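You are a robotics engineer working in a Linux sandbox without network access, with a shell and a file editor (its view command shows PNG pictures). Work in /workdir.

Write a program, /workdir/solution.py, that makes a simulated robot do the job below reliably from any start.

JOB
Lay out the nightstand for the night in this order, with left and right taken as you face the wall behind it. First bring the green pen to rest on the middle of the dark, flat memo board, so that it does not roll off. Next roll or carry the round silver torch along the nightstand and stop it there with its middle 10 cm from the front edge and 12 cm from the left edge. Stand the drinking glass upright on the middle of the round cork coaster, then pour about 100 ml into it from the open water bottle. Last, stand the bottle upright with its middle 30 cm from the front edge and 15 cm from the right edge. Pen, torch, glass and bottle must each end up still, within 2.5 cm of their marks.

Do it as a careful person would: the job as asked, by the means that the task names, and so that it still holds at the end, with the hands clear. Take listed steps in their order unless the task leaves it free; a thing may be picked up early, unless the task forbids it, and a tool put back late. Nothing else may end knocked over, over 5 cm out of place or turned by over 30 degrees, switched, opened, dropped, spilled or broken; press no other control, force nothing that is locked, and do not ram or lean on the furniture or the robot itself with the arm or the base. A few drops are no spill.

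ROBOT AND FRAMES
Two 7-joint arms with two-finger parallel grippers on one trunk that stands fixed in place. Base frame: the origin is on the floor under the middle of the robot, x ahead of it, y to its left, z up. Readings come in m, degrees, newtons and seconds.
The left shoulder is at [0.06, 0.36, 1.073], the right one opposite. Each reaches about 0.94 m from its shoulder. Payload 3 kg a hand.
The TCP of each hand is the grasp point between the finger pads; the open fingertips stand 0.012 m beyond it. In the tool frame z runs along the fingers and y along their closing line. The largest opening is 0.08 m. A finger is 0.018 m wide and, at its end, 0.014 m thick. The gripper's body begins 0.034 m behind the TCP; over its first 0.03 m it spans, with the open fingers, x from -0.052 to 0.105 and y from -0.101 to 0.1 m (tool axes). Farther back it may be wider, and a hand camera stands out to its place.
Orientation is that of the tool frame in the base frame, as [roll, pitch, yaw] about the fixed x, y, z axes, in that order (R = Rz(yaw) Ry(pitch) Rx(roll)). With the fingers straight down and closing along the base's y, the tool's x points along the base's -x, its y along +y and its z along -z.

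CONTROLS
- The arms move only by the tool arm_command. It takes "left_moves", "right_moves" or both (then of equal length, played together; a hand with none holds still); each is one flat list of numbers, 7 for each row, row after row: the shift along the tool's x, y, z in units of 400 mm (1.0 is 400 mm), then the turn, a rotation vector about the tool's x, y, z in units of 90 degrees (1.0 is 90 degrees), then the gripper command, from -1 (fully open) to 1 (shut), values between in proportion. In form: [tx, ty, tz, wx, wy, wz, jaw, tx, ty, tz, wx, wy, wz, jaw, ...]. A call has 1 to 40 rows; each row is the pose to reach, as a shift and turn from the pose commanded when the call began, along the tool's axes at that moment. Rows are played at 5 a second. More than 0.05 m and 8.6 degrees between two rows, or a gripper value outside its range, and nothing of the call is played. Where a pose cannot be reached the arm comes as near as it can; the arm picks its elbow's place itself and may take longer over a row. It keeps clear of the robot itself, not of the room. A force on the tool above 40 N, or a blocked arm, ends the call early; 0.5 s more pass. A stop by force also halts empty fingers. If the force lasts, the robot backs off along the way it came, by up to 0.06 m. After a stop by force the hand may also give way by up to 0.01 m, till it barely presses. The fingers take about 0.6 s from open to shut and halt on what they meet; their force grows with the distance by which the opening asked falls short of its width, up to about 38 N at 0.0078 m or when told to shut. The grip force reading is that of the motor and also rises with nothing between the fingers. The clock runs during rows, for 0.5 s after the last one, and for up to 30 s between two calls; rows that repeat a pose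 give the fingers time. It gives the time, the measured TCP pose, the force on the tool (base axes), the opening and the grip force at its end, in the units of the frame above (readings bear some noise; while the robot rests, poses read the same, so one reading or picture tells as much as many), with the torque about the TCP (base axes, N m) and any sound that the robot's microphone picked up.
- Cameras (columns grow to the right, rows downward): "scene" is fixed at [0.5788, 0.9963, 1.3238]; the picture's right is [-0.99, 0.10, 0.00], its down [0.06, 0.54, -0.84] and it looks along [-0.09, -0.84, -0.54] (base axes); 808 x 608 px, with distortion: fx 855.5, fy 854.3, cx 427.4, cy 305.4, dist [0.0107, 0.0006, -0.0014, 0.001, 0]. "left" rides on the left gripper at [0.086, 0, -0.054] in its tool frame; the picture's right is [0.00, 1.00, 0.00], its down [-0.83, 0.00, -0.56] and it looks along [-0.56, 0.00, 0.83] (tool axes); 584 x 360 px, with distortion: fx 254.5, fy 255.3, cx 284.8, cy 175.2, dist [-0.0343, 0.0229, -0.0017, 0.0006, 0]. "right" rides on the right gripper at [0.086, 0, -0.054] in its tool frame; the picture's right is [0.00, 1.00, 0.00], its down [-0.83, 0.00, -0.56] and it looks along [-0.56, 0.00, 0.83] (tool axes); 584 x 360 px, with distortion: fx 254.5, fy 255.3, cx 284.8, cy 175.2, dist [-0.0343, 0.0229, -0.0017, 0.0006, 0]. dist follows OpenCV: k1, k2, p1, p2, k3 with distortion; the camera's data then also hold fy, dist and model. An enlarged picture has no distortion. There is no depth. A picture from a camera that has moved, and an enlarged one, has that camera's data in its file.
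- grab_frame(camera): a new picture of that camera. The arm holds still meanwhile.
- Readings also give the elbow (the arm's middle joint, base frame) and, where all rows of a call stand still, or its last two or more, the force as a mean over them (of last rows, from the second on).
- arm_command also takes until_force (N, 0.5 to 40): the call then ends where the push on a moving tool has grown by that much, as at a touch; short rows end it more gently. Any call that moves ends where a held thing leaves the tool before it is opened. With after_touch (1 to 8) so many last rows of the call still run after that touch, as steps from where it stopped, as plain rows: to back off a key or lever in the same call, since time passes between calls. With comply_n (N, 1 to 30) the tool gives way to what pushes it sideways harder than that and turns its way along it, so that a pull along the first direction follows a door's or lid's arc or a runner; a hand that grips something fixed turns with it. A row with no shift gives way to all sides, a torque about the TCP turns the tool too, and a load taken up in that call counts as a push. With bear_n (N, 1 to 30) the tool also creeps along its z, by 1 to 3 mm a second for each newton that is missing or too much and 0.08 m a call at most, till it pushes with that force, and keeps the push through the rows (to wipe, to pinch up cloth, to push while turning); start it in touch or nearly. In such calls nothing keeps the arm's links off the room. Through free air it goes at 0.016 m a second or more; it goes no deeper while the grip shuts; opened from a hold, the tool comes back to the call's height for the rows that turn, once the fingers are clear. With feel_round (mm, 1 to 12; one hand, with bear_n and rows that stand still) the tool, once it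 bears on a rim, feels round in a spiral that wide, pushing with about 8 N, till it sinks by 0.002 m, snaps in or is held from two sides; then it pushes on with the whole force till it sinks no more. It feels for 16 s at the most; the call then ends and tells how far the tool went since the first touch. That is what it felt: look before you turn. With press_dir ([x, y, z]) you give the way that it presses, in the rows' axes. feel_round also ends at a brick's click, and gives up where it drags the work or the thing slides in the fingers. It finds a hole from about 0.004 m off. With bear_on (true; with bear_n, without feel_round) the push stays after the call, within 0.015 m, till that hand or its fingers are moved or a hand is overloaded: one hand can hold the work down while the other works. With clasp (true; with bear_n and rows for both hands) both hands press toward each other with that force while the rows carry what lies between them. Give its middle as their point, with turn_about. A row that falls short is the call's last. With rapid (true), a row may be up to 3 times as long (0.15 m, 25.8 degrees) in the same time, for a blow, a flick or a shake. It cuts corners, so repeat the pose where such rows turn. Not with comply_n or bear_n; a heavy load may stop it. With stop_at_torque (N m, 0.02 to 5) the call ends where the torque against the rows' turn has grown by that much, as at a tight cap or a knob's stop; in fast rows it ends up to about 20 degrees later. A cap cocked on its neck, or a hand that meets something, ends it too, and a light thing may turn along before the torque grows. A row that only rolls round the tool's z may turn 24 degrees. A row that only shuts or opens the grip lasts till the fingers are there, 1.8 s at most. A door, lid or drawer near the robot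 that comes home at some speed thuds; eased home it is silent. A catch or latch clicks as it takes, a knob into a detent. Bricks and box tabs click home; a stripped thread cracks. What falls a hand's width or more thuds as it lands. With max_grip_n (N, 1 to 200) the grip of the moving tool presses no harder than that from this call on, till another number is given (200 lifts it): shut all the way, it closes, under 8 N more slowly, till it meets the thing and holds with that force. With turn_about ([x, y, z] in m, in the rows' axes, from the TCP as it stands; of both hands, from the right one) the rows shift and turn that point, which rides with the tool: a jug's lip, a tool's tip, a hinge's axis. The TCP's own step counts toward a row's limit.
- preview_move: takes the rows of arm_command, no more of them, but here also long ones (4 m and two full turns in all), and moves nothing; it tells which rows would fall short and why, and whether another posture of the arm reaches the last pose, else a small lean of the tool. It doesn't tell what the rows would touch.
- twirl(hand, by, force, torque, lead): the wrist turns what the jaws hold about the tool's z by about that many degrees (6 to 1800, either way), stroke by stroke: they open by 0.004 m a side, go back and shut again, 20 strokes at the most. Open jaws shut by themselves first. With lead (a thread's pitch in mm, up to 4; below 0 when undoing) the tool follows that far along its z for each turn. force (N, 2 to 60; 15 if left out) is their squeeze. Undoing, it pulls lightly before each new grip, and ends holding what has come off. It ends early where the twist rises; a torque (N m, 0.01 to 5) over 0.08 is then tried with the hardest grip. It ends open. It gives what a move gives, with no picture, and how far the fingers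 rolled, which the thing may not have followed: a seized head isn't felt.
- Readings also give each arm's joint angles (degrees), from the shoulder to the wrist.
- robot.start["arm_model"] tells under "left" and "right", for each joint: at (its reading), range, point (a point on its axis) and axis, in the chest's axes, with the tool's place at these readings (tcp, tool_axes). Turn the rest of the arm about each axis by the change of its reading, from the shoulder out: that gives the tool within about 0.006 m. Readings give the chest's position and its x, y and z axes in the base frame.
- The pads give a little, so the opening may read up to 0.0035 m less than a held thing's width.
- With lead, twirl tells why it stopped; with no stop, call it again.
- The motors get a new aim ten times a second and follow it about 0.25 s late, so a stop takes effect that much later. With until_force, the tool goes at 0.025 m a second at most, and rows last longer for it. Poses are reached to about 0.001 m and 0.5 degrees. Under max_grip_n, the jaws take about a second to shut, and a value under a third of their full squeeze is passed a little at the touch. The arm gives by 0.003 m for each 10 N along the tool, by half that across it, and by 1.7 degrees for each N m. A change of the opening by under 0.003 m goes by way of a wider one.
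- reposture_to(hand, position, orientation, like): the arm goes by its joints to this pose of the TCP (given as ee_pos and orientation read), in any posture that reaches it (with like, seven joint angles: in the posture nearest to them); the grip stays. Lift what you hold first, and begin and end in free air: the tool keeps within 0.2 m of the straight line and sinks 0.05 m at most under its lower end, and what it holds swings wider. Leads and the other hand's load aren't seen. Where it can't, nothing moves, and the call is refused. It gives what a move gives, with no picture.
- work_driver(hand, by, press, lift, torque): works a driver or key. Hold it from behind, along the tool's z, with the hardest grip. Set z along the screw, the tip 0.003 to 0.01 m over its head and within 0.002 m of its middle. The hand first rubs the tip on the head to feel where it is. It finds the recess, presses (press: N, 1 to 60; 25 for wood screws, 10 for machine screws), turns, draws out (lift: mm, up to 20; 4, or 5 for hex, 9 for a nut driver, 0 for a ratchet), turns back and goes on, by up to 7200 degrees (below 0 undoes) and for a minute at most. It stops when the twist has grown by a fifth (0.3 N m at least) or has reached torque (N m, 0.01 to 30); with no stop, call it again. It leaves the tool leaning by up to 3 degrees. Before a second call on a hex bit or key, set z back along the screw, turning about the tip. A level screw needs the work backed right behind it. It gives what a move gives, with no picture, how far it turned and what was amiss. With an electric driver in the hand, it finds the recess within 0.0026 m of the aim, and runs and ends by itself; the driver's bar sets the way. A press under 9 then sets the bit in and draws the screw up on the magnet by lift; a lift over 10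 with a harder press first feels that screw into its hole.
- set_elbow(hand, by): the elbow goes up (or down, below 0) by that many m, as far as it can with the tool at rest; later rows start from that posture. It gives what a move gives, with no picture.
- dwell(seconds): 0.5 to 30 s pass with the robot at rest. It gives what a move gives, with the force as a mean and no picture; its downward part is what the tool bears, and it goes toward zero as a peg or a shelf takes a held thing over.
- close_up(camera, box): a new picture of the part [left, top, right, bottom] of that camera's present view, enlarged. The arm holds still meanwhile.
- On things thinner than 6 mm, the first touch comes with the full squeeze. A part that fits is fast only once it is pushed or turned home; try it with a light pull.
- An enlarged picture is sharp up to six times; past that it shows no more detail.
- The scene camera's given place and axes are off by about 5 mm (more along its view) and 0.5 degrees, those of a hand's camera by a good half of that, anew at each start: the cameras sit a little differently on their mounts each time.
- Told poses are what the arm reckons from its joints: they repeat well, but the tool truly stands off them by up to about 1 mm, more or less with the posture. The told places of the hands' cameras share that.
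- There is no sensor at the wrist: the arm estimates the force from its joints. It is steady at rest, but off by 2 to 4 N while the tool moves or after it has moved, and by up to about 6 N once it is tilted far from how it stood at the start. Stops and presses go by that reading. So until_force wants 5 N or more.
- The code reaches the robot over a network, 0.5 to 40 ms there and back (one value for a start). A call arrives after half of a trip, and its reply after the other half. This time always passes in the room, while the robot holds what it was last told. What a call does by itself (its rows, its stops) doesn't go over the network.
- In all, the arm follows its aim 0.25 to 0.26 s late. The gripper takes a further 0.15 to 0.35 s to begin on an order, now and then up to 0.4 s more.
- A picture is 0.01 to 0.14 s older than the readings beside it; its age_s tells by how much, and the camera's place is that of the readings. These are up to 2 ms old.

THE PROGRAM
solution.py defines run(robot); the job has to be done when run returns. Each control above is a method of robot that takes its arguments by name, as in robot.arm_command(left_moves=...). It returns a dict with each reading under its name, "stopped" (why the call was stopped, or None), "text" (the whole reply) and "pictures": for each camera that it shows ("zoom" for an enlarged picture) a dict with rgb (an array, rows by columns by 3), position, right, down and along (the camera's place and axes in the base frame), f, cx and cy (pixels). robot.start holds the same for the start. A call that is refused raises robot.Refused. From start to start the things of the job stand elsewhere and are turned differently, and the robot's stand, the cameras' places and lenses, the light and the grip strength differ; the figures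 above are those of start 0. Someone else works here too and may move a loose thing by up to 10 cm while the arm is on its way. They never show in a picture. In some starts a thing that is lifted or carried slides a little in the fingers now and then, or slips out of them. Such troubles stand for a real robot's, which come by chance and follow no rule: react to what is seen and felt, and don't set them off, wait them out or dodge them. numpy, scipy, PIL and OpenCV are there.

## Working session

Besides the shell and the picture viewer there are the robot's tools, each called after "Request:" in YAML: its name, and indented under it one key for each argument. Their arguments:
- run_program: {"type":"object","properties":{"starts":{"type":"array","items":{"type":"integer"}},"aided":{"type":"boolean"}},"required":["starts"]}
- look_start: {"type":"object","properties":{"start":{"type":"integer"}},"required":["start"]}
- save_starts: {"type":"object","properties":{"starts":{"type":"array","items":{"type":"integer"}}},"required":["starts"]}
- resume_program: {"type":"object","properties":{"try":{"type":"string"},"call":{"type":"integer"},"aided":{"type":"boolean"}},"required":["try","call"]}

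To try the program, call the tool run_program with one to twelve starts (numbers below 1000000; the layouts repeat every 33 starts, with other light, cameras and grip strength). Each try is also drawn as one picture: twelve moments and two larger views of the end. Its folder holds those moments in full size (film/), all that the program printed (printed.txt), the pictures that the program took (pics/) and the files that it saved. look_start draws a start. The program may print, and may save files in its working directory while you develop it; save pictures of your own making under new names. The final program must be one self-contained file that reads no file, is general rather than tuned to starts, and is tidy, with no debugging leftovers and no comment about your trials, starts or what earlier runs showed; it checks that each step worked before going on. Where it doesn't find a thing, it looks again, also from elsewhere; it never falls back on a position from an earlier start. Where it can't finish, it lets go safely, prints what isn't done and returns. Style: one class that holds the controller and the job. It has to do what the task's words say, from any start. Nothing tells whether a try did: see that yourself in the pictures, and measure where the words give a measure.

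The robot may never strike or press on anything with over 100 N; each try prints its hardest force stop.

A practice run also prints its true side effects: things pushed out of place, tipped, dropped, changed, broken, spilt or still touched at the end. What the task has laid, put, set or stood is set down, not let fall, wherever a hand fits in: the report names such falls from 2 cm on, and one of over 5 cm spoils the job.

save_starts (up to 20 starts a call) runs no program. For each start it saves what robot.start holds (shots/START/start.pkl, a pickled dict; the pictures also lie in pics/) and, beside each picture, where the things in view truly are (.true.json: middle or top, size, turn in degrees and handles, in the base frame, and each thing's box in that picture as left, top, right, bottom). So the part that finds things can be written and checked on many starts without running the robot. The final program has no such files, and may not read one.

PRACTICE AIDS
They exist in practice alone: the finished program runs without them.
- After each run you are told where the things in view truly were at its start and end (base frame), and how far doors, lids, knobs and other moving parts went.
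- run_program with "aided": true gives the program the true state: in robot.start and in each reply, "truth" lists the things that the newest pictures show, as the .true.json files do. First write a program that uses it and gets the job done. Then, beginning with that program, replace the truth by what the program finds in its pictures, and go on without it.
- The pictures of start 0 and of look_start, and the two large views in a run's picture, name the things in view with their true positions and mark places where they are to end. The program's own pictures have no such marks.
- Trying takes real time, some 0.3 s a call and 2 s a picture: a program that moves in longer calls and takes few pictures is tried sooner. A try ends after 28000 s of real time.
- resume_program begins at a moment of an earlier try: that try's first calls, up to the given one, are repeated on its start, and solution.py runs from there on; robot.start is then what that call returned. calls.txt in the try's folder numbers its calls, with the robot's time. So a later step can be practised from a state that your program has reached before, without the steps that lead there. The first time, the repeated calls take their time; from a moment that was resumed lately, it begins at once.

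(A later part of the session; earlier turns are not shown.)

```bash
cd /workdir; mkdir -p dev; cat > dev/summ.py <<'E'
import json,glob,pickle,numpy as np
names=['nightstand top','pen','torch','memo board','coaster','tumbler','water bottle']
def truth(s):
    T={}
    for c in ['scene','left','right']:
        for t in json.load(open(f'/workdir/shots/{s}/pics/000_{c}.true.json'))['things']:
            T.setdefault(t['name'],t)
    return T
if __name__=='__main__':
    alln=set()
    TT={s:truth(s) for s in range(40)}
    for s in TT: alln|=set(TT[s])
    print(alln)
    for n in names+['master switch','telephone key 0']:
        print(n)
        for s in range(40):
            t=TT[s].get(n)
            if t is None: print(s,None); continue
            print(s,t.get('centre',t.get('top')),t.get('size'),t.get('yaw'),t.get('tilt',''),t.get('foot_top_z',''))
E
python3 dev/summ.py
```

```text
{'memo board', 'coaster', 'torch', 'do-not-disturb switch', 'tumbler', 'tote bag', 'telephone key 0', 'telephone key 1', 'pen', 'front desk key', 'make-up-room switch', 'telephone handset', 'telephone key star', 'water bottle', 'telephone key 4', 'telephone redial key', 'near pillow', 'handset cord', 'telephone speaker key', 'right lamp switch', 'telephone key 7', 'lid', 'master switch', 'telephone key hash', 'nightstand top', 'left lamp switch'}
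nightstand top
0 [0.59, -0.023, 0.55] [0.53, 0.36] -90.0  
1 [0.59, 0.027, 0.55] [0.53, 0.36] -90.0  
2 [0.64, 0.026, 0.55] [0.53, 0.36] -90.0  
3 [0.64, 0.026, 0.55] [0.53, 0.36] -90.0  
4 [0.64, 0.076, 0.55] [0.53, 0.36] -90.0  
5 [0.64, 0.076, 0.55] [0.53, 0.36] -90.0  
6 [0.64, 0.026, 0.55] [0.53, 0.36] -90.0  
7 [0.59, 0.076, 0.55] [0.53, 0.36] -90.0  
8 [0.59, 0.027, 0.55] [0.53, 0.36] -90.0  
9 [0.64, 0.077, 0.55] [0.53, 0.36] -90.0  
10 [0.59, -0.023, 0.55] [0.53, 0.36] -90.0  
11 [0.64, 0.026, 0.55] [0.53, 0.36] -90.0  
12 [0.64, -0.023, 0.55] [0.53, 0.36] -90.0  
13 [0.64, 0.026, 0.55] [0.53, 0.36] -90.0  
14 [0.64, 0.076, 0.55] [0.53, 0.36] -90.0  
15 [0.64, -0.023, 0.55] [0.53, 0.36] -90.0  
16 [0.64, 0.027, 0.55] [0.53, 0.36] -90.0  
17 [0.59, 0.076, 0.55] [0.53, 0.36] -90.0  
18 [0.64, 0.076, 0.55] [0.53, 0.36] -90.0  
19 [0.59, 0.076, 0.55] [0.53, 0.36] -90.0  
20 [0.54, 0.026, 0.55] [0.53, 0.36] -90.0  
21 [0.64, 0.076, 0.55] [0.53, 0.36] -90.0  
22 [0.64, 0.027, 0.55] [0.53, 0.36] -90.0  
23 [0.64, -0.023, 0.55] [0.53, 0.36] -90.0  
24 [0.64, -0.024, 0.55] [0.53, 0.36] -90.0  
25 [0.59, 0.027, 0.55] [0.53, 0.36] -90.0  
26 [0.59, 0.026, 0.55] [0.53, 0.36] -90.0  
27 [0.64, 0.027, 0.55] [0.53, 0.36] -90.0  
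28 [0.54, 0.026, 0.55] [0.53, 0.36] -90.0  
29 [0.59, -0.023, 0.55] [0.53, 0.36] -90.0  
30 [0.64, -0.023, 0.55] [0.53, 0.36] -90.0  
31 [0.59, 0.027, 0.55] [0.53, 0.36] -90.0  
32 [0.59, 0.026, 0.55] [0.53, 0.36] -90.0  
33 [0.59, -0.023, 0.55] [0.53, 0.36] -90.0  
34 [0.59, 0.026, 0.55] [0.53, 0.36] -90.0  
35 [0.64, 0.027, 0.55] [0.53, 0.36] -90.0  
36 [0.64, 0.026, 0.55] [0.53, 0.36] -90.0  
37 [0.64, 0.076, 0.55] [0.53, 0.36] -90.0  
38 [0.64, 0.077, 0.55] [0.53, 0.36] -90.0  
39 [0.64, 0.027, 0.55] [0.53, 0.36] -90.0  
pen
0 [0.456, 0.107, 0.555] [0.142, 0.012, 0.01] -90.0 0 [0.55, 0.56]
1 [0.524, 0.089, 0.555] [0.142, 0.012, 0.01] -90.0 0 [0.55, 0.56]
2 [0.558, 0.208, 0.555] [0.142, 0.012, 0.01] -90.0 0 [0.55, 0.56]
3 [0.596, 0.143, 0.555] [0.142, 0.012, 0.01] -90.0 0 [0.55, 0.56]
4 [0.561, 0.13, 0.555] [0.142, 0.012, 0.01] -90.0 0 [0.55, 0.56]
5 [0.546, 0.1, 0.555] [0.142, 0.012, 0.01] -90.0 0 [0.55, 0.56]
6 [0.529, 0.222, 0.555] [0.142, 0.012, 0.01] -90.0 0 [0.55, 0.56]
7 [0.479, 0.247, 0.555] [0.142, 0.012, 0.01] -90.0 0 [0.55, 0.56]
8 [0.428, 0.009, 0.555] [0.142, 0.012, 0.01] -90.0 0 [0.55, 0.56]
9 [0.516, 0.28, 0.555] [0.142, 0.012, 0.01] -90.0 0 [0.55, 0.56]
10 [0.482, 0.16, 0.555] [0.142, 0.012, 0.01] -90.0 0 [0.55, 0.56]
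11 [0.525, 0.132, 0.555] [0.142, 0.012, 0.01] -90.0 0 [0.55, 0.56]
12 [0.48, 0.027, 0.555] [0.142, 0.012, 0.01] -90.0 0 [0.55, 0.56]
13 [0.523, 0.151, 0.555] [0.142, 0.012, 0.01] -90.0 0 [0.55, 0.56]
14 [0.48, 0.235, 0.555] [0.142, 0.012, 0.01] -90.0 0 [0.55, 0.56]
15 [0.562, 0.006, 0.555] [0.142, 0.012, 0.01] -90.0 0 [0.55, 0.56]
16 [0.463, 0.202, 0.555] [0.142, 0.012, 0.01] -90.0 0 [0.55, 0.56]
17 [0.413, 0.189, 0.555] [0.142, 0.012, 0.01] -90.0 0 [0.55, 0.56]
18 [0.461, 0.105, 0.555] [0.142, 0.012, 0.01] -90.0 0 [0.55, 0.56]
19 [0.494, 0.191, 0.555] [0.142, 0.012, 0.01] -90.0 0 [0.55, 0.56]
20 [0.381, 0.229, 0.555] [0.142, 0.012, 0.01] -90.0 0 [0.55, 0.56]
21 [0.599, 0.23, 0.555] [0.142, 0.012, 0.01] -90.0 0 [0.55, 0.56]
22 [0.538, 0.239, 0.555] [0.142, 0.012, 0.01] -90.0 1 [0.549, 0.561]
23 [0.459, 0.029, 0.555] [0.142, 0.012, 0.01] -90.0 0 [0.55, 0.56]
24 [0.603, 0.145, 0.555] [0.142, 0.012, 0.01] -90.0 0 [0.55, 0.56]
25 [0.425, 0.173, 0.555] [0.142, 0.012, 0.01] -90.0 0 [0.55, 0.56]
26 [0.512, 0.225, 0.555] [0.142, 0.012, 0.01] -90.0 0 [0.55, 0.56]
27 [0.556, 0.186, 0.555] [0.142, 0.012, 0.01] -90.0 0 [0.55, 0.56]
28 [0.454, 0.033, 0.555] [0.142, 0.012, 0.01] -90.0 0 [0.55, 0.56]
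29 [0.521, 0.145, 0.555] [0.142, 0.012, 0.01] -90.0 0 [0.55, 0.56]
30 [0.531, 0.143, 0.555] [0.142, 0.012, 0.01] -90.0 0 [0.55, 0.56]
31 [0.541, 0.233, 0.555] [0.142, 0.012, 0.01] -90.0 0 [0.55, 0.56]
32 [0.494, 0.104, 0.555] [0.142, 0.012, 0.01] -90.0 0 [0.55, 0.56]
33 [0.456, 0.107, 0.555] [0.142, 0.012, 0.01] -90.0 0 [0.55, 0.56]
34 [0.524, 0.089, 0.555] [0.142, 0.012, 0.01] -90.0 0 [0.55, 0.56]
35 [0.558, 0.208, 0.555] [0.142, 0.012, 0.01] -90.0 0 [0.55, 0.56]
36 [0.596, 0.143, 0.555] [0.142, 0.012, 0.01] -90.0 0 [0.55, 0.56]
37 [0.561, 0.13, 0.555] [0.142, 0.012, 0.01] -90.0 0 [0.55, 0.56]
38 [0.546, 0.1, 0.555] [0.142, 0.012, 0.01] -90.0 0 [0.55, 0.56]
39 [0.529, 0.222, 0.555] [0.142, 0.012, 0.01] -90.0 0 [0.55, 0.56]
torch
0 [0.427, -0.165, 0.572] [0.167, 0.044, 0.044] -90.0 0 [0.55, 0.594]
1 [0.445, -0.006, 0.572] [0.167, 0.044, 0.044] -90.0 0 [0.55, 0.594]
2 [0.471, 0.073, 0.572] [0.167, 0.044, 0.044] -90.0 0 [0.55, 0.594]
3 [0.496, -0.095, 0.572] [0.167, 0.044, 0.044] -90.0 0 [0.55, 0.594]
4 [0.489, -0.081, 0.572] [0.167, 0.044, 0.044] -90.0 0 [0.55, 0.594]
5 [0.482, 0.098, 0.572] [0.167, 0.044, 0.044] -90.0 0 [0.55, 0.594]
6 [0.496, -0.026, 0.572] [0.167, 0.044, 0.044] -90.0 0 [0.55, 0.594]
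7 [0.444, -0.081, 0.572] [0.167, 0.044, 0.044] -90.0 0 [0.55, 0.594]
8 [0.449, -0.174, 0.572] [0.167, 0.044, 0.044] -90.0 0 [0.55, 0.594]
9 [0.502, 0.1, 0.572] [0.167, 0.044, 0.044] -90.0 0 [0.55, 0.594]
10 [0.438, -0.124, 0.572] [0.167, 0.044, 0.044] -90.0 0 [0.55, 0.594]
11 [0.48, 0.048, 0.572] [0.167, 0.044, 0.044] -90.0 0 [0.55, 0.594]
12 [0.487, -0.202, 0.572] [0.167, 0.044, 0.044] -90.0 0 [0.55, 0.594]
13 [0.483, -0.176, 0.572] [0.167, 0.044, 0.044] -90.0 0 [0.55, 0.594]
14 [0.47, 0.024, 0.572] [0.167, 0.044, 0.044] -90.0 0 [0.55, 0.594]
15 [0.499, 0.073, 0.572] [0.167, 0.044, 0.044] -90.0 0 [0.55, 0.594]
16 [0.478, -0.185, 0.572] [0.167, 0.044, 0.044] -90.0 0 [0.55, 0.594]
17 [0.494, 0.104, 0.572] [0.167, 0.044, 0.044] -90.0 0 [0.55, 0.594]
18 [0.502, 0.092, 0.572] [0.167, 0.044, 0.044] -90.0 0 [0.55, 0.594]
19 [0.434, -0.133, 0.572] [0.167, 0.044, 0.044] -90.0 0 [0.55, 0.594]
20 [0.384, -0.173, 0.572] [0.167, 0.044, 0.044] -90.0 0 [0.55, 0.594]
21 [0.485, 0.192, 0.572] [0.167, 0.044, 0.044] -90.0 0 [0.55, 0.594]
22 [0.494, 0.063, 0.572] [0.167, 0.044, 0.044] -90.0 0 [0.55, 0.594]
23 [0.507, 0.01, 0.572] [0.167, 0.044, 0.044] -90.0 0 [0.55, 0.594]
24 [0.471, -0.155, 0.572] [0.167, 0.044, 0.044] -90.0 0 [0.55, 0.594]
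25 [0.42, -0.153, 0.572] [0.167, 0.044, 0.044] -90.0 0 [0.55, 0.594]
26 [0.429, 0.128, 0.572] [0.167, 0.044, 0.044] -90.0 0 [0.55, 0.594]
27 [0.491, -0.115, 0.572] [0.167, 0.044, 0.044] -90.0 0 [0.55, 0.594]
28 [0.39, -0.092, 0.572] [0.167, 0.044, 0.044] -90.0 0 [0.55, 0.594]
29 [0.448, 0.05, 0.572] [0.167, 0.044, 0.044] -90.0 0 [0.55, 0.594]
30 [0.47, -0.077, 0.572] [0.167, 0.044, 0.044] -90.0 0 [0.55, 0.594]
31 [0.422, 0.035, 0.572] [0.167, 0.044, 0.044] -90.0 0 [0.55, 0.594]
32 [0.451, 0.042, 0.572] [0.167, 0.044, 0.044] -90.0 0 [0.55, 0.594]
33 [0.427, -0.165, 0.572] [0.167, 0.044, 0.044] -90.0 0 [0.55, 0.594]
34 [0.445, -0.006, 0.572] [0.167, 0.044, 0.044] -90.0 0 [0.55, 0.594]
35 [0.471, 0.073, 0.572] [0.167, 0.044, 0.044] -90.0 0 [0.55, 0.594]
36 [0.496, -0.095, 0.572] [0.167, 0.044, 0.044] -90.0 0 [0.55, 0.594]
37 [0.489, -0.081, 0.572] [0.167, 0.044, 0.044] -90.0 0 [0.55, 0.594]
38 [0.482, 0.098, 0.572] [0.167, 0.044, 0.044] -90.0 0 [0.55, 0.594]
39 [0.496, -0.026, 0.572] [0.167, 0.044, 0.044] -90.0 0 [0.55, 0.594]
memo board
0 [0.54, -0.2, 0.554] [0.11, 0.172, 0.008] 0.0 0 [0.55, 0.557]
1 [0.54, -0.15, 0.554] [0.11, 0.172, 0.008] 0.0 0 [0.55, 0.557]
2 [0.553, -0.149, 0.554] [0.11, 0.172, 0.008] -77.0 0 [0.55, 0.557]
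3 [0.59, -0.15, 0.554] [0.11, 0.172, 0.008] 0.0 0 [0.55, 0.557]
4 [0.59, -0.1, 0.554] [0.11, 0.172, 0.008] 0.0 0 [0.55, 0.557]
5 [0.527, -0.138, 0.554] [0.11, 0.172, 0.008] 104.0 0 [0.55, 0.557]
6 [0.59, -0.15, 0.554] [0.11, 0.172, 0.008] 0.0 0 [0.55, 0.557]
7 [0.54, -0.1, 0.554] [0.11, 0.172, 0.008] 0.0 0 [0.55, 0.557]
8 [0.54, -0.15, 0.554] [0.11, 0.172, 0.008] 0.0 0 [0.55, 0.557]
9 [0.59, -0.1, 0.554] [0.11, 0.172, 0.008] 0.0 0 [0.55, 0.557]
10 [0.54, -0.2, 0.554] [0.11, 0.172, 0.008] 0.0 0 [0.55, 0.557]
11 [0.579, -0.196, 0.554] [0.11, 0.172, 0.008] -97.0 0 [0.55, 0.557]
12 [0.595, -0.21, 0.554] [0.11, 0.172, 0.008] 2.0 0 [0.55, 0.557]
13 [0.59, -0.15, 0.554] [0.11, 0.172, 0.008] 0.0 0 [0.55, 0.557]
14 [0.59, -0.1, 0.554] [0.11, 0.172, 0.008] 0.0 0 [0.55, 0.557]
15 [0.533, -0.201, 0.554] [0.11, 0.172, 0.008] 179.0 0 [0.55, 0.557]
16 [0.59, -0.15, 0.554] [0.11, 0.172, 0.008] 0.0 0 [0.55, 0.557]
17 [0.507, -0.11, 0.554] [0.11, 0.172, 0.008] 40.0 0 [0.55, 0.557]
18 [0.556, -0.104, 0.554] [0.11, 0.172, 0.008] 124.0 0 [0.55, 0.557]
19 [0.54, -0.1, 0.554] [0.11, 0.172, 0.008] 0.0 0 [0.55, 0.557]
20 [0.49, -0.15, 0.554] [0.11, 0.172, 0.008] 0.0 0 [0.55, 0.557]
21 [0.59, -0.1, 0.554] [0.11, 0.172, 0.008] 0.0 0 [0.55, 0.557]
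22 [0.59, -0.15, 0.554] [0.11, 0.172, 0.008] 0.0 0 [0.55, 0.557]
23 [0.59, -0.2, 0.554] [0.11, 0.172, 0.008] 0.0 0 [0.55, 0.557]
24 [0.59, -0.2, 0.554] [0.11, 0.172, 0.008] 0.0 0 [0.55, 0.557]
25 [0.54, -0.15, 0.554] [0.11, 0.172, 0.008] 0.0 0 [0.55, 0.557]
26 [0.54, -0.15, 0.554] [0.11, 0.172, 0.008] 0.0 0 [0.55, 0.557]
27 [0.59, -0.15, 0.554] [0.11, 0.172, 0.008] 0.0 0 [0.55, 0.557]
28 [0.49, -0.15, 0.554] [0.11, 0.172, 0.008] 0.0 0 [0.55, 0.557]
29 [0.54, -0.2, 0.554] [0.11, 0.172, 0.008] 0.0 0 [0.55, 0.557]
30 [0.59, -0.2, 0.554] [0.11, 0.172, 0.008] 0.0 0 [0.55, 0.557]
31 [0.54, -0.15, 0.554] [0.11, 0.172, 0.008] 0.0 0 [0.55, 0.557]
32 [0.556, -0.167, 0.554] [0.11, 0.172, 0.008] 11.0 0 [0.55, 0.557]
33 [0.54, -0.2, 0.554] [0.11, 0.172, 0.008] 0.0 0 [0.55, 0.557]
34 [0.54, -0.15, 0.554] [0.11, 0.172, 0.008] 0.0 0 [0.55, 0.557]
35 [0.553, -0.149, 0.554] [0.11, 0.172, 0.008] -77.0 0 [0.55, 0.557]
36 [0.59, -0.15, 0.554] [0.11, 0.172, 0.008] 0.0 0 [0.55, 0.557]
37 [0.59, -0.1, 0.554] [0.11, 0.172, 0.008] 0.0 0 [0.55, 0.557]
38 [0.527, -0.138, 0.554] [0.11, 0.172, 0.008] 104.0 0 [0.55, 0.557]
39 [0.59, -0.15, 0.554] [0.11, 0.172, 0.008] 0.0 0 [0.55, 0.557]
coaster
0 [0.615, -0.025, 0.553] [0.1, 0.1, 0.006] -6.0 0 [0.55, 0.556]
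1 [0.595, 0.027, 0.553] [0.1, 0.1, 0.006] 178.0 0 [0.55, 0.556]
2 [0.616, -0.007, 0.553] [0.1, 0.1, 0.006] 88.0 0 [0.55, 0.556]
3 [0.64, 0.01, 0.553] [0.1, 0.1, 0.006] -90.0 0 [0.55, 0.556]
4 [0.673, 0.063, 0.553] [0.1, 0.1, 0.006] 168.0 0 [0.55, 0.556]
5 [0.64, 0.06, 0.553] [0.1, 0.1, 0.006] -90.0 0 [0.55, 0.556]
6 [0.64, 0.01, 0.553] [0.1, 0.1, 0.006] -90.0 0 [0.55, 0.556]
7 [0.59, 0.06, 0.553] [0.1, 0.1, 0.006] -90.0 0 [0.55, 0.556]
8 [0.59, 0.01, 0.553] [0.1, 0.1, 0.006] -90.0 0 [0.55, 0.556]
9 [0.64, 0.06, 0.553] [0.1, 0.1, 0.006] -90.0 0 [0.55, 0.556]
10 [0.59, -0.04, 0.553] [0.1, 0.1, 0.006] -90.0 0 [0.55, 0.556]
11 [0.64, 0.01, 0.553] [0.1, 0.1, 0.006] -90.0 0 [0.55, 0.556]
12 [0.64, -0.04, 0.553] [0.1, 0.1, 0.006] -90.0 0 [0.55, 0.556]
13 [0.64, 0.01, 0.553] [0.1, 0.1, 0.006] -90.0 0 [0.55, 0.556]
14 [0.582, 0.063, 0.553] [0.1, 0.1, 0.006] 15.0 0 [0.55, 0.556]
15 [0.64, -0.04, 0.553] [0.1, 0.1, 0.006] -90.0 0 [0.55, 0.556]
16 [0.64, 0.01, 0.553] [0.1, 0.1, 0.006] -90.0 0 [0.55, 0.556]
17 [0.59, 0.06, 0.553] [0.1, 0.1, 0.006] -90.0 0 [0.55, 0.556]
18 [0.699, 0.068, 0.553] [0.1, 0.1, 0.006] 2.0 0 [0.55, 0.556]
19 [0.59, 0.06, 0.553] [0.1, 0.1, 0.006] -90.0 0 [0.55, 0.556]
20 [0.54, 0.01, 0.553] [0.1, 0.1, 0.006] -90.0 0 [0.55, 0.556]
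21 [0.64, 0.06, 0.553] [0.1, 0.1, 0.006] -90.0 0 [0.55, 0.556]
22 [0.64, 0.01, 0.553] [0.1, 0.1, 0.006] -90.0 0 [0.55, 0.556]
23 [0.64, -0.04, 0.553] [0.1, 0.1, 0.006] -90.0 0 [0.55, 0.556]
24 [0.64, -0.04, 0.553] [0.1, 0.1, 0.006] -90.0 0 [0.55, 0.556]
25 [0.444, 0.012, 0.553] [0.1, 0.1, 0.006] -95.0 0 [0.55, 0.556]
26 [0.601, 0.009, 0.553] [0.1, 0.1, 0.006] -96.0 0 [0.55, 0.556]
27 [0.64, 0.01, 0.553] [0.1, 0.1, 0.006] -90.0 0 [0.55, 0.556]
28 [0.54, 0.01, 0.553] [0.1, 0.1, 0.006] -90.0 0 [0.55, 0.556]
29 [0.59, -0.04, 0.553] [0.1, 0.1, 0.006] -90.0 0 [0.55, 0.556]
30 [0.64, -0.04, 0.553] [0.1, 0.1, 0.006] -90.0 0 [0.55, 0.556]
31 [0.59, 0.01, 0.553] [0.1, 0.1, 0.006] -90.0 0 [0.55, 0.556]
32 [0.59, 0.01, 0.553] [0.1, 0.1, 0.006] -90.0 0 [0.55, 0.556]
33 [0.615, -0.025, 0.553] [0.1, 0.1, 0.006] -6.0 0 [0.55, 0.556]
34 [0.595, 0.027, 0.553] [0.1, 0.1, 0.006] 178.0 0 [0.55, 0.556]
35 [0.616, -0.007, 0.553] [0.1, 0.1, 0.006] 88.0 0 [0.55, 0.556]
36 [0.64, 0.01, 0.553] [0.1, 0.1, 0.006] -90.0 0 [0.55, 0.556]
37 [0.673, 0.063, 0.553] [0.1, 0.1, 0.006] 168.0 0 [0.55, 0.556]
38 [0.64, 0.06, 0.553] [0.1, 0.1, 0.006] -90.0 0 [0.55, 0.556]
39 [0.64, 0.01, 0.553] [0.1, 0.1, 0.006] -90.0 0 [0.55, 0.556]
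tumbler
0 [0.686, -0.151, 0.596] [0.08, 0.078, 0.092] -7.0 0 [0.55, 0.642]
1 [0.68, -0.09, 0.596] [0.08, 0.078, 0.092] -90.0 0 [0.55, 0.642]
2 [0.706, -0.127, 0.596] [0.08, 0.078, 0.092] 93.0 0 [0.55, 0.642]
3 [0.81, -0.056, 0.596] [0.08, 0.078, 0.092] 11.0 0 [0.55, 0.642]
4 [0.714, -0.068, 0.596] [0.08, 0.078, 0.092] -68.0 0 [0.55, 0.642]
5 [0.727, -0.08, 0.596] [0.08, 0.078, 0.092] -29.0 0 [0.55, 0.642]
6 [0.761, -0.053, 0.596] [0.08, 0.078, 0.092] -119.0 0 [0.55, 0.642]
7 [0.756, -0.026, 0.596] [0.08, 0.078, 0.092] -173.0 0 [0.55, 0.642]
8 [0.758, -0.089, 0.596] [0.08, 0.078, 0.092] 27.0 0 [0.55, 0.642]
9 [0.757, -0.021, 0.596] [0.08, 0.078, 0.092] -58.0 0 [0.55, 0.642]
10 [0.681, -0.164, 0.596] [0.08, 0.078, 0.092] 83.0 0 [0.55, 0.642]
11 [0.774, -0.067, 0.596] [0.08, 0.078, 0.092] 132.0 0 [0.55, 0.642]
12 [0.73, -0.14, 0.596] [0.08, 0.078, 0.092] -90.0 0 [0.55, 0.642]
13 [0.77, -0.066, 0.596] [0.08, 0.078, 0.092] 0.0 0 [0.55, 0.642]
14 [0.8, -0.027, 0.596] [0.08, 0.078, 0.092] -5.0 0 [0.55, 0.642]
15 [0.712, -0.172, 0.596] [0.08, 0.078, 0.092] 83.0 0 [0.55, 0.642]
16 [0.73, -0.09, 0.596] [0.08, 0.078, 0.092] -90.0 0 [0.55, 0.642]
17 [0.702, -0.021, 0.596] [0.08, 0.078, 0.092] -96.0 0 [0.55, 0.642]
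18 [0.73, -0.04, 0.596] [0.08, 0.078, 0.092] -90.0 0 [0.55, 0.642]
19 [0.647, -0.094, 0.596] [0.08, 0.078, 0.092] -90.0 0 [0.55, 0.642]
20 [0.695, -0.077, 0.596] [0.08, 0.078, 0.092] 43.0 0 [0.55, 0.642]
21 [0.73, -0.058, 0.596] [0.08, 0.078, 0.092] 166.0 0 [0.55, 0.642]
22 [0.724, -0.146, 0.596] [0.08, 0.078, 0.092] -68.0 0 [0.55, 0.642]
23 [0.759, -0.122, 0.596] [0.08, 0.078, 0.092] 85.0 0 [0.55, 0.642]
24 [0.75, -0.11, 0.596] [0.08, 0.078, 0.092] 172.0 0 [0.55, 0.642]
25 [0.743, -0.008, 0.596] [0.08, 0.078, 0.092] -178.0 0 [0.55, 0.642]
26 [0.68, -0.141, 0.596] [0.08, 0.078, 0.092] -13.0 0 [0.55, 0.642]
27 [0.805, -0.071, 0.596] [0.08, 0.078, 0.092] -27.0 0 [0.55, 0.642]
28 [0.709, -0.093, 0.596] [0.08, 0.078, 0.092] 1.0 0 [0.55, 0.642]
29 [0.73, -0.113, 0.596] [0.08, 0.078, 0.092] 148.0 0 [0.55, 0.642]
30 [0.73, -0.14, 0.596] [0.08, 0.078, 0.092] -90.0 0 [0.55, 0.642]
31 [0.654, -0.102, 0.596] [0.08, 0.078, 0.092] 91.0 0 [0.55, 0.642]
32 [0.688, -0.119, 0.596] [0.08, 0.078, 0.092] 88.0 0 [0.55, 0.642]
33 [0.686, -0.151, 0.596] [0.08, 0.078, 0.092] -7.0 0 [0.55, 0.642]
34 [0.68, -0.09, 0.596] [0.08, 0.078, 0.092] -90.0 0 [0.55, 0.642]
35 [0.706, -0.127, 0.596] [0.08, 0.078, 0.092] 93.0 0 [0.55, 0.642]
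36 [0.81, -0.056, 0.596] [0.08, 0.078, 0.092] 11.0 0 [0.55, 0.642]
37 [0.714, -0.068, 0.596] [0.08, 0.078, 0.092] -68.0 0 [0.55, 0.642]
38 [0.727, -0.08, 0.596] [0.08, 0.078, 0.092] -29.0 0 [0.55, 0.642]
39 [0.761, -0.053, 0.596] [0.08, 0.078, 0.092] -119.0 0 [0.55, 0.642]
water bottle
0 [0.764, -0.051, 0.637] [0.056, 0.056, 0.175] 161.0 0 [0.55, 0.725]
1 [0.767, -0.03, 0.637] [0.056, 0.056, 0.175] -87.0 0 [0.55, 0.725]
2 [0.807, -0.036, 0.637] [0.056, 0.056, 0.175] 13.0 0 [0.55, 0.725]
3 [0.759, 0.051, 0.637] [0.056, 0.056, 0.175] -102.0 0 [0.55, 0.725]
4 [0.794, 0.03, 0.637] [0.056, 0.056, 0.175] 80.0 0 [0.55, 0.725]
5 [0.783, 0.044, 0.637] [0.056, 0.056, 0.175] 144.0 0 [0.55, 0.725]
6 [0.759, 0.051, 0.637] [0.056, 0.056, 0.175] -102.0 0 [0.55, 0.725]
7 [0.744, 0.072, 0.637] [0.056, 0.056, 0.175] -111.0 0 [0.55, 0.725]
8 [0.741, 0.019, 0.637] [0.056, 0.056, 0.175] -8.0 0 [0.55, 0.725]
9 [0.787, 0.09, 0.637] [0.056, 0.056, 0.175] 129.0 0 [0.55, 0.725]
10 [0.747, -0.037, 0.637] [0.056, 0.056, 0.175] -33.0 0 [0.55, 0.725]
11 [0.793, 0.038, 0.637] [0.056, 0.056, 0.175] 94.0 0 [0.55, 0.725]
12 [0.806, -0.043, 0.637] [0.056, 0.056, 0.175] -49.0 0 [0.55, 0.725]
13 [0.803, 0.026, 0.637] [0.056, 0.056, 0.175] 108.0 0 [0.55, 0.725]
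14 [0.778, 0.064, 0.637] [0.056, 0.056, 0.175] 83.0 0 [0.55, 0.725]
15 [0.8, -0.058, 0.637] [0.056, 0.056, 0.175] 57.0 0 [0.55, 0.725]
16 [0.782, 0.023, 0.637] [0.056, 0.056, 0.175] -143.0 0 [0.55, 0.725]
17 [0.694, 0.089, 0.637] [0.056, 0.056, 0.175] -105.0 0 [0.55, 0.725]
18 [0.816, 0.027, 0.637] [0.056, 0.056, 0.175] 16.0 0 [0.55, 0.725]
19 [0.688, 0.06, 0.637] [0.056, 0.056, 0.175] 3.0 0 [0.55, 0.725]
20 [0.659, 0.051, 0.637] [0.056, 0.056, 0.175] -102.0 0 [0.55, 0.725]
21 [0.792, 0.06, 0.637] [0.056, 0.056, 0.175] 44.0 0 [0.55, 0.725]
22 [0.751, 0.01, 0.637] [0.056, 0.056, 0.175] 46.0 0 [0.55, 0.725]
23 [0.759, 0.001, 0.637] [0.056, 0.056, 0.175] -102.0 0 [0.55, 0.725]
24 [0.786, -0.006, 0.637] [0.056, 0.056, 0.175] -95.0 0 [0.55, 0.725]
25 [0.77, -0.095, 0.637] [0.056, 0.056, 0.175] 179.0 0 [0.55, 0.725]
26 [0.75, 0.018, 0.637] [0.056, 0.056, 0.175] 52.0 0 [0.55, 0.725]
27 [0.799, 0.037, 0.637] [0.056, 0.056, 0.175] -50.0 0 [0.55, 0.725]
28 [0.687, 0.011, 0.637] [0.056, 0.056, 0.175] -81.0 0 [0.55, 0.725]
29 [0.709, 0.001, 0.637] [0.056, 0.056, 0.175] -102.0 0 [0.55, 0.725]
30 [0.759, -0.038, 0.637] [0.056, 0.056, 0.175] 95.0 0 [0.55, 0.725]
31 [0.748, 0.035, 0.637] [0.056, 0.056, 0.175] 158.0 0 [0.55, 0.725]
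32 [0.7, 0.031, 0.637] [0.056, 0.056, 0.175] -31.0 0 [0.55, 0.725]
33 [0.764, -0.051, 0.637] [0.056, 0.056, 0.175] 161.0 0 [0.55, 0.725]
34 [0.767, -0.03, 0.637] [0.056, 0.056, 0.175] -87.0 0 [0.55, 0.725]
35 [0.807, -0.036, 0.637] [0.056, 0.056, 0.175] 14.0 0 [0.55, 0.725]
36 [0.759, 0.051, 0.637] [0.056, 0.056, 0.175] -102.0 0 [0.55, 0.725]
37 [0.794, 0.03, 0.637] [0.056, 0.056, 0.175] 80.0 0 [0.55, 0.725]
38 [0.783, 0.044, 0.637] [0.056, 0.056, 0.175] 144.0 0 [0.55, 0.725]
39 [0.759, 0.051, 0.637] [0.056, 0.056, 0.175] -102.0 0 [0.55, 0.725]
master switch
0 [0.792, -0.043, 0.823] None None  
1 [0.792, 0.007, 0.823] None None  
2 [0.842, 0.007, 0.823] None None  
3 [0.842, 0.007, 0.823] None None  
4 None
5 [0.842, 0.057, 0.823] None None  
6 [0.842, 0.007, 0.823] None None  
7 [0.792, 0.057, 0.823] None None  
8 [0.792, 0.007, 0.823] None None  
9 [0.842, 0.057, 0.823] None None  
10 [0.792, -0.043, 0.823] None None  
11 None
12 [0.842, -0.043, 0.823] None None  
13 [0.842, 0.007, 0.823] None None  
14 [0.842, 0.057, 0.823] None None  
15 None
16 [0.842, 0.007, 0.823] None None  
17 [0.792, 0.057, 0.823] None None  
18 [0.842, 0.057, 0.823] None None  
19 [0.792, 0.057, 0.823] None None  
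20 [0.742, 0.007, 0.823] None None  
21 [0.842, 0.057, 0.823] None None  
22 None
23 None
24 None
25 [0.792, 0.007, 0.823] None None  
26 [0.792, 0.007, 0.823] None None  
27 None
28 [0.742, 0.007, 0.823] None None  
29 None
30 None
31 None
32 [0.792, 0.007, 0.823] None None  
33 [0.792, -0.043, 0.823] None None  
34 [0.792, 0.007, 0.823] None None  
35 [0.842, 0.007, 0.823] None None  
36 None
37 [0.842, 0.057, 0.823] None None  
38 [0.842, 0.057, 0.823] None None  
39 [0.842, 0.007, 0.823] None None  
telephone key 0
0 [0.628, 0.096, 0.583] None None  
1 [0.628, 0.146, 0.583] None None  
2 None
3 [0.678, 0.145, 0.583] None None  
4 [0.678, 0.195, 0.583] None None  
5 [0.678, 0.195, 0.583] None None  
6 None
7 None
8 None
9 None
10 None
11 [0.678, 0.145, 0.583] None None  
12 None
13 None
14 None
15 [0.678, 0.096, 0.583] None None  
16 [0.678, 0.146, 0.583] None None  
17 None
18 None
19 None
20 None
21 None
22 [0.678, 0.146, 0.583] None None  
23 [0.678, 0.096, 0.583] None None  
24 None
25 None
26 None
27 [0.678, 0.146, 0.583] None None  
28 None
29 [0.628, 0.096, 0.583] None None  
30 None
31 [0.628, 0.146, 0.583] None None  
32 [0.628, 0.145, 0.583] None None  
33 None
34 None
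35 None
36 [0.678, 0.145, 0.583] None None  
37 [0.678, 0.195, 0.583] None None  
38 None
39 None
```

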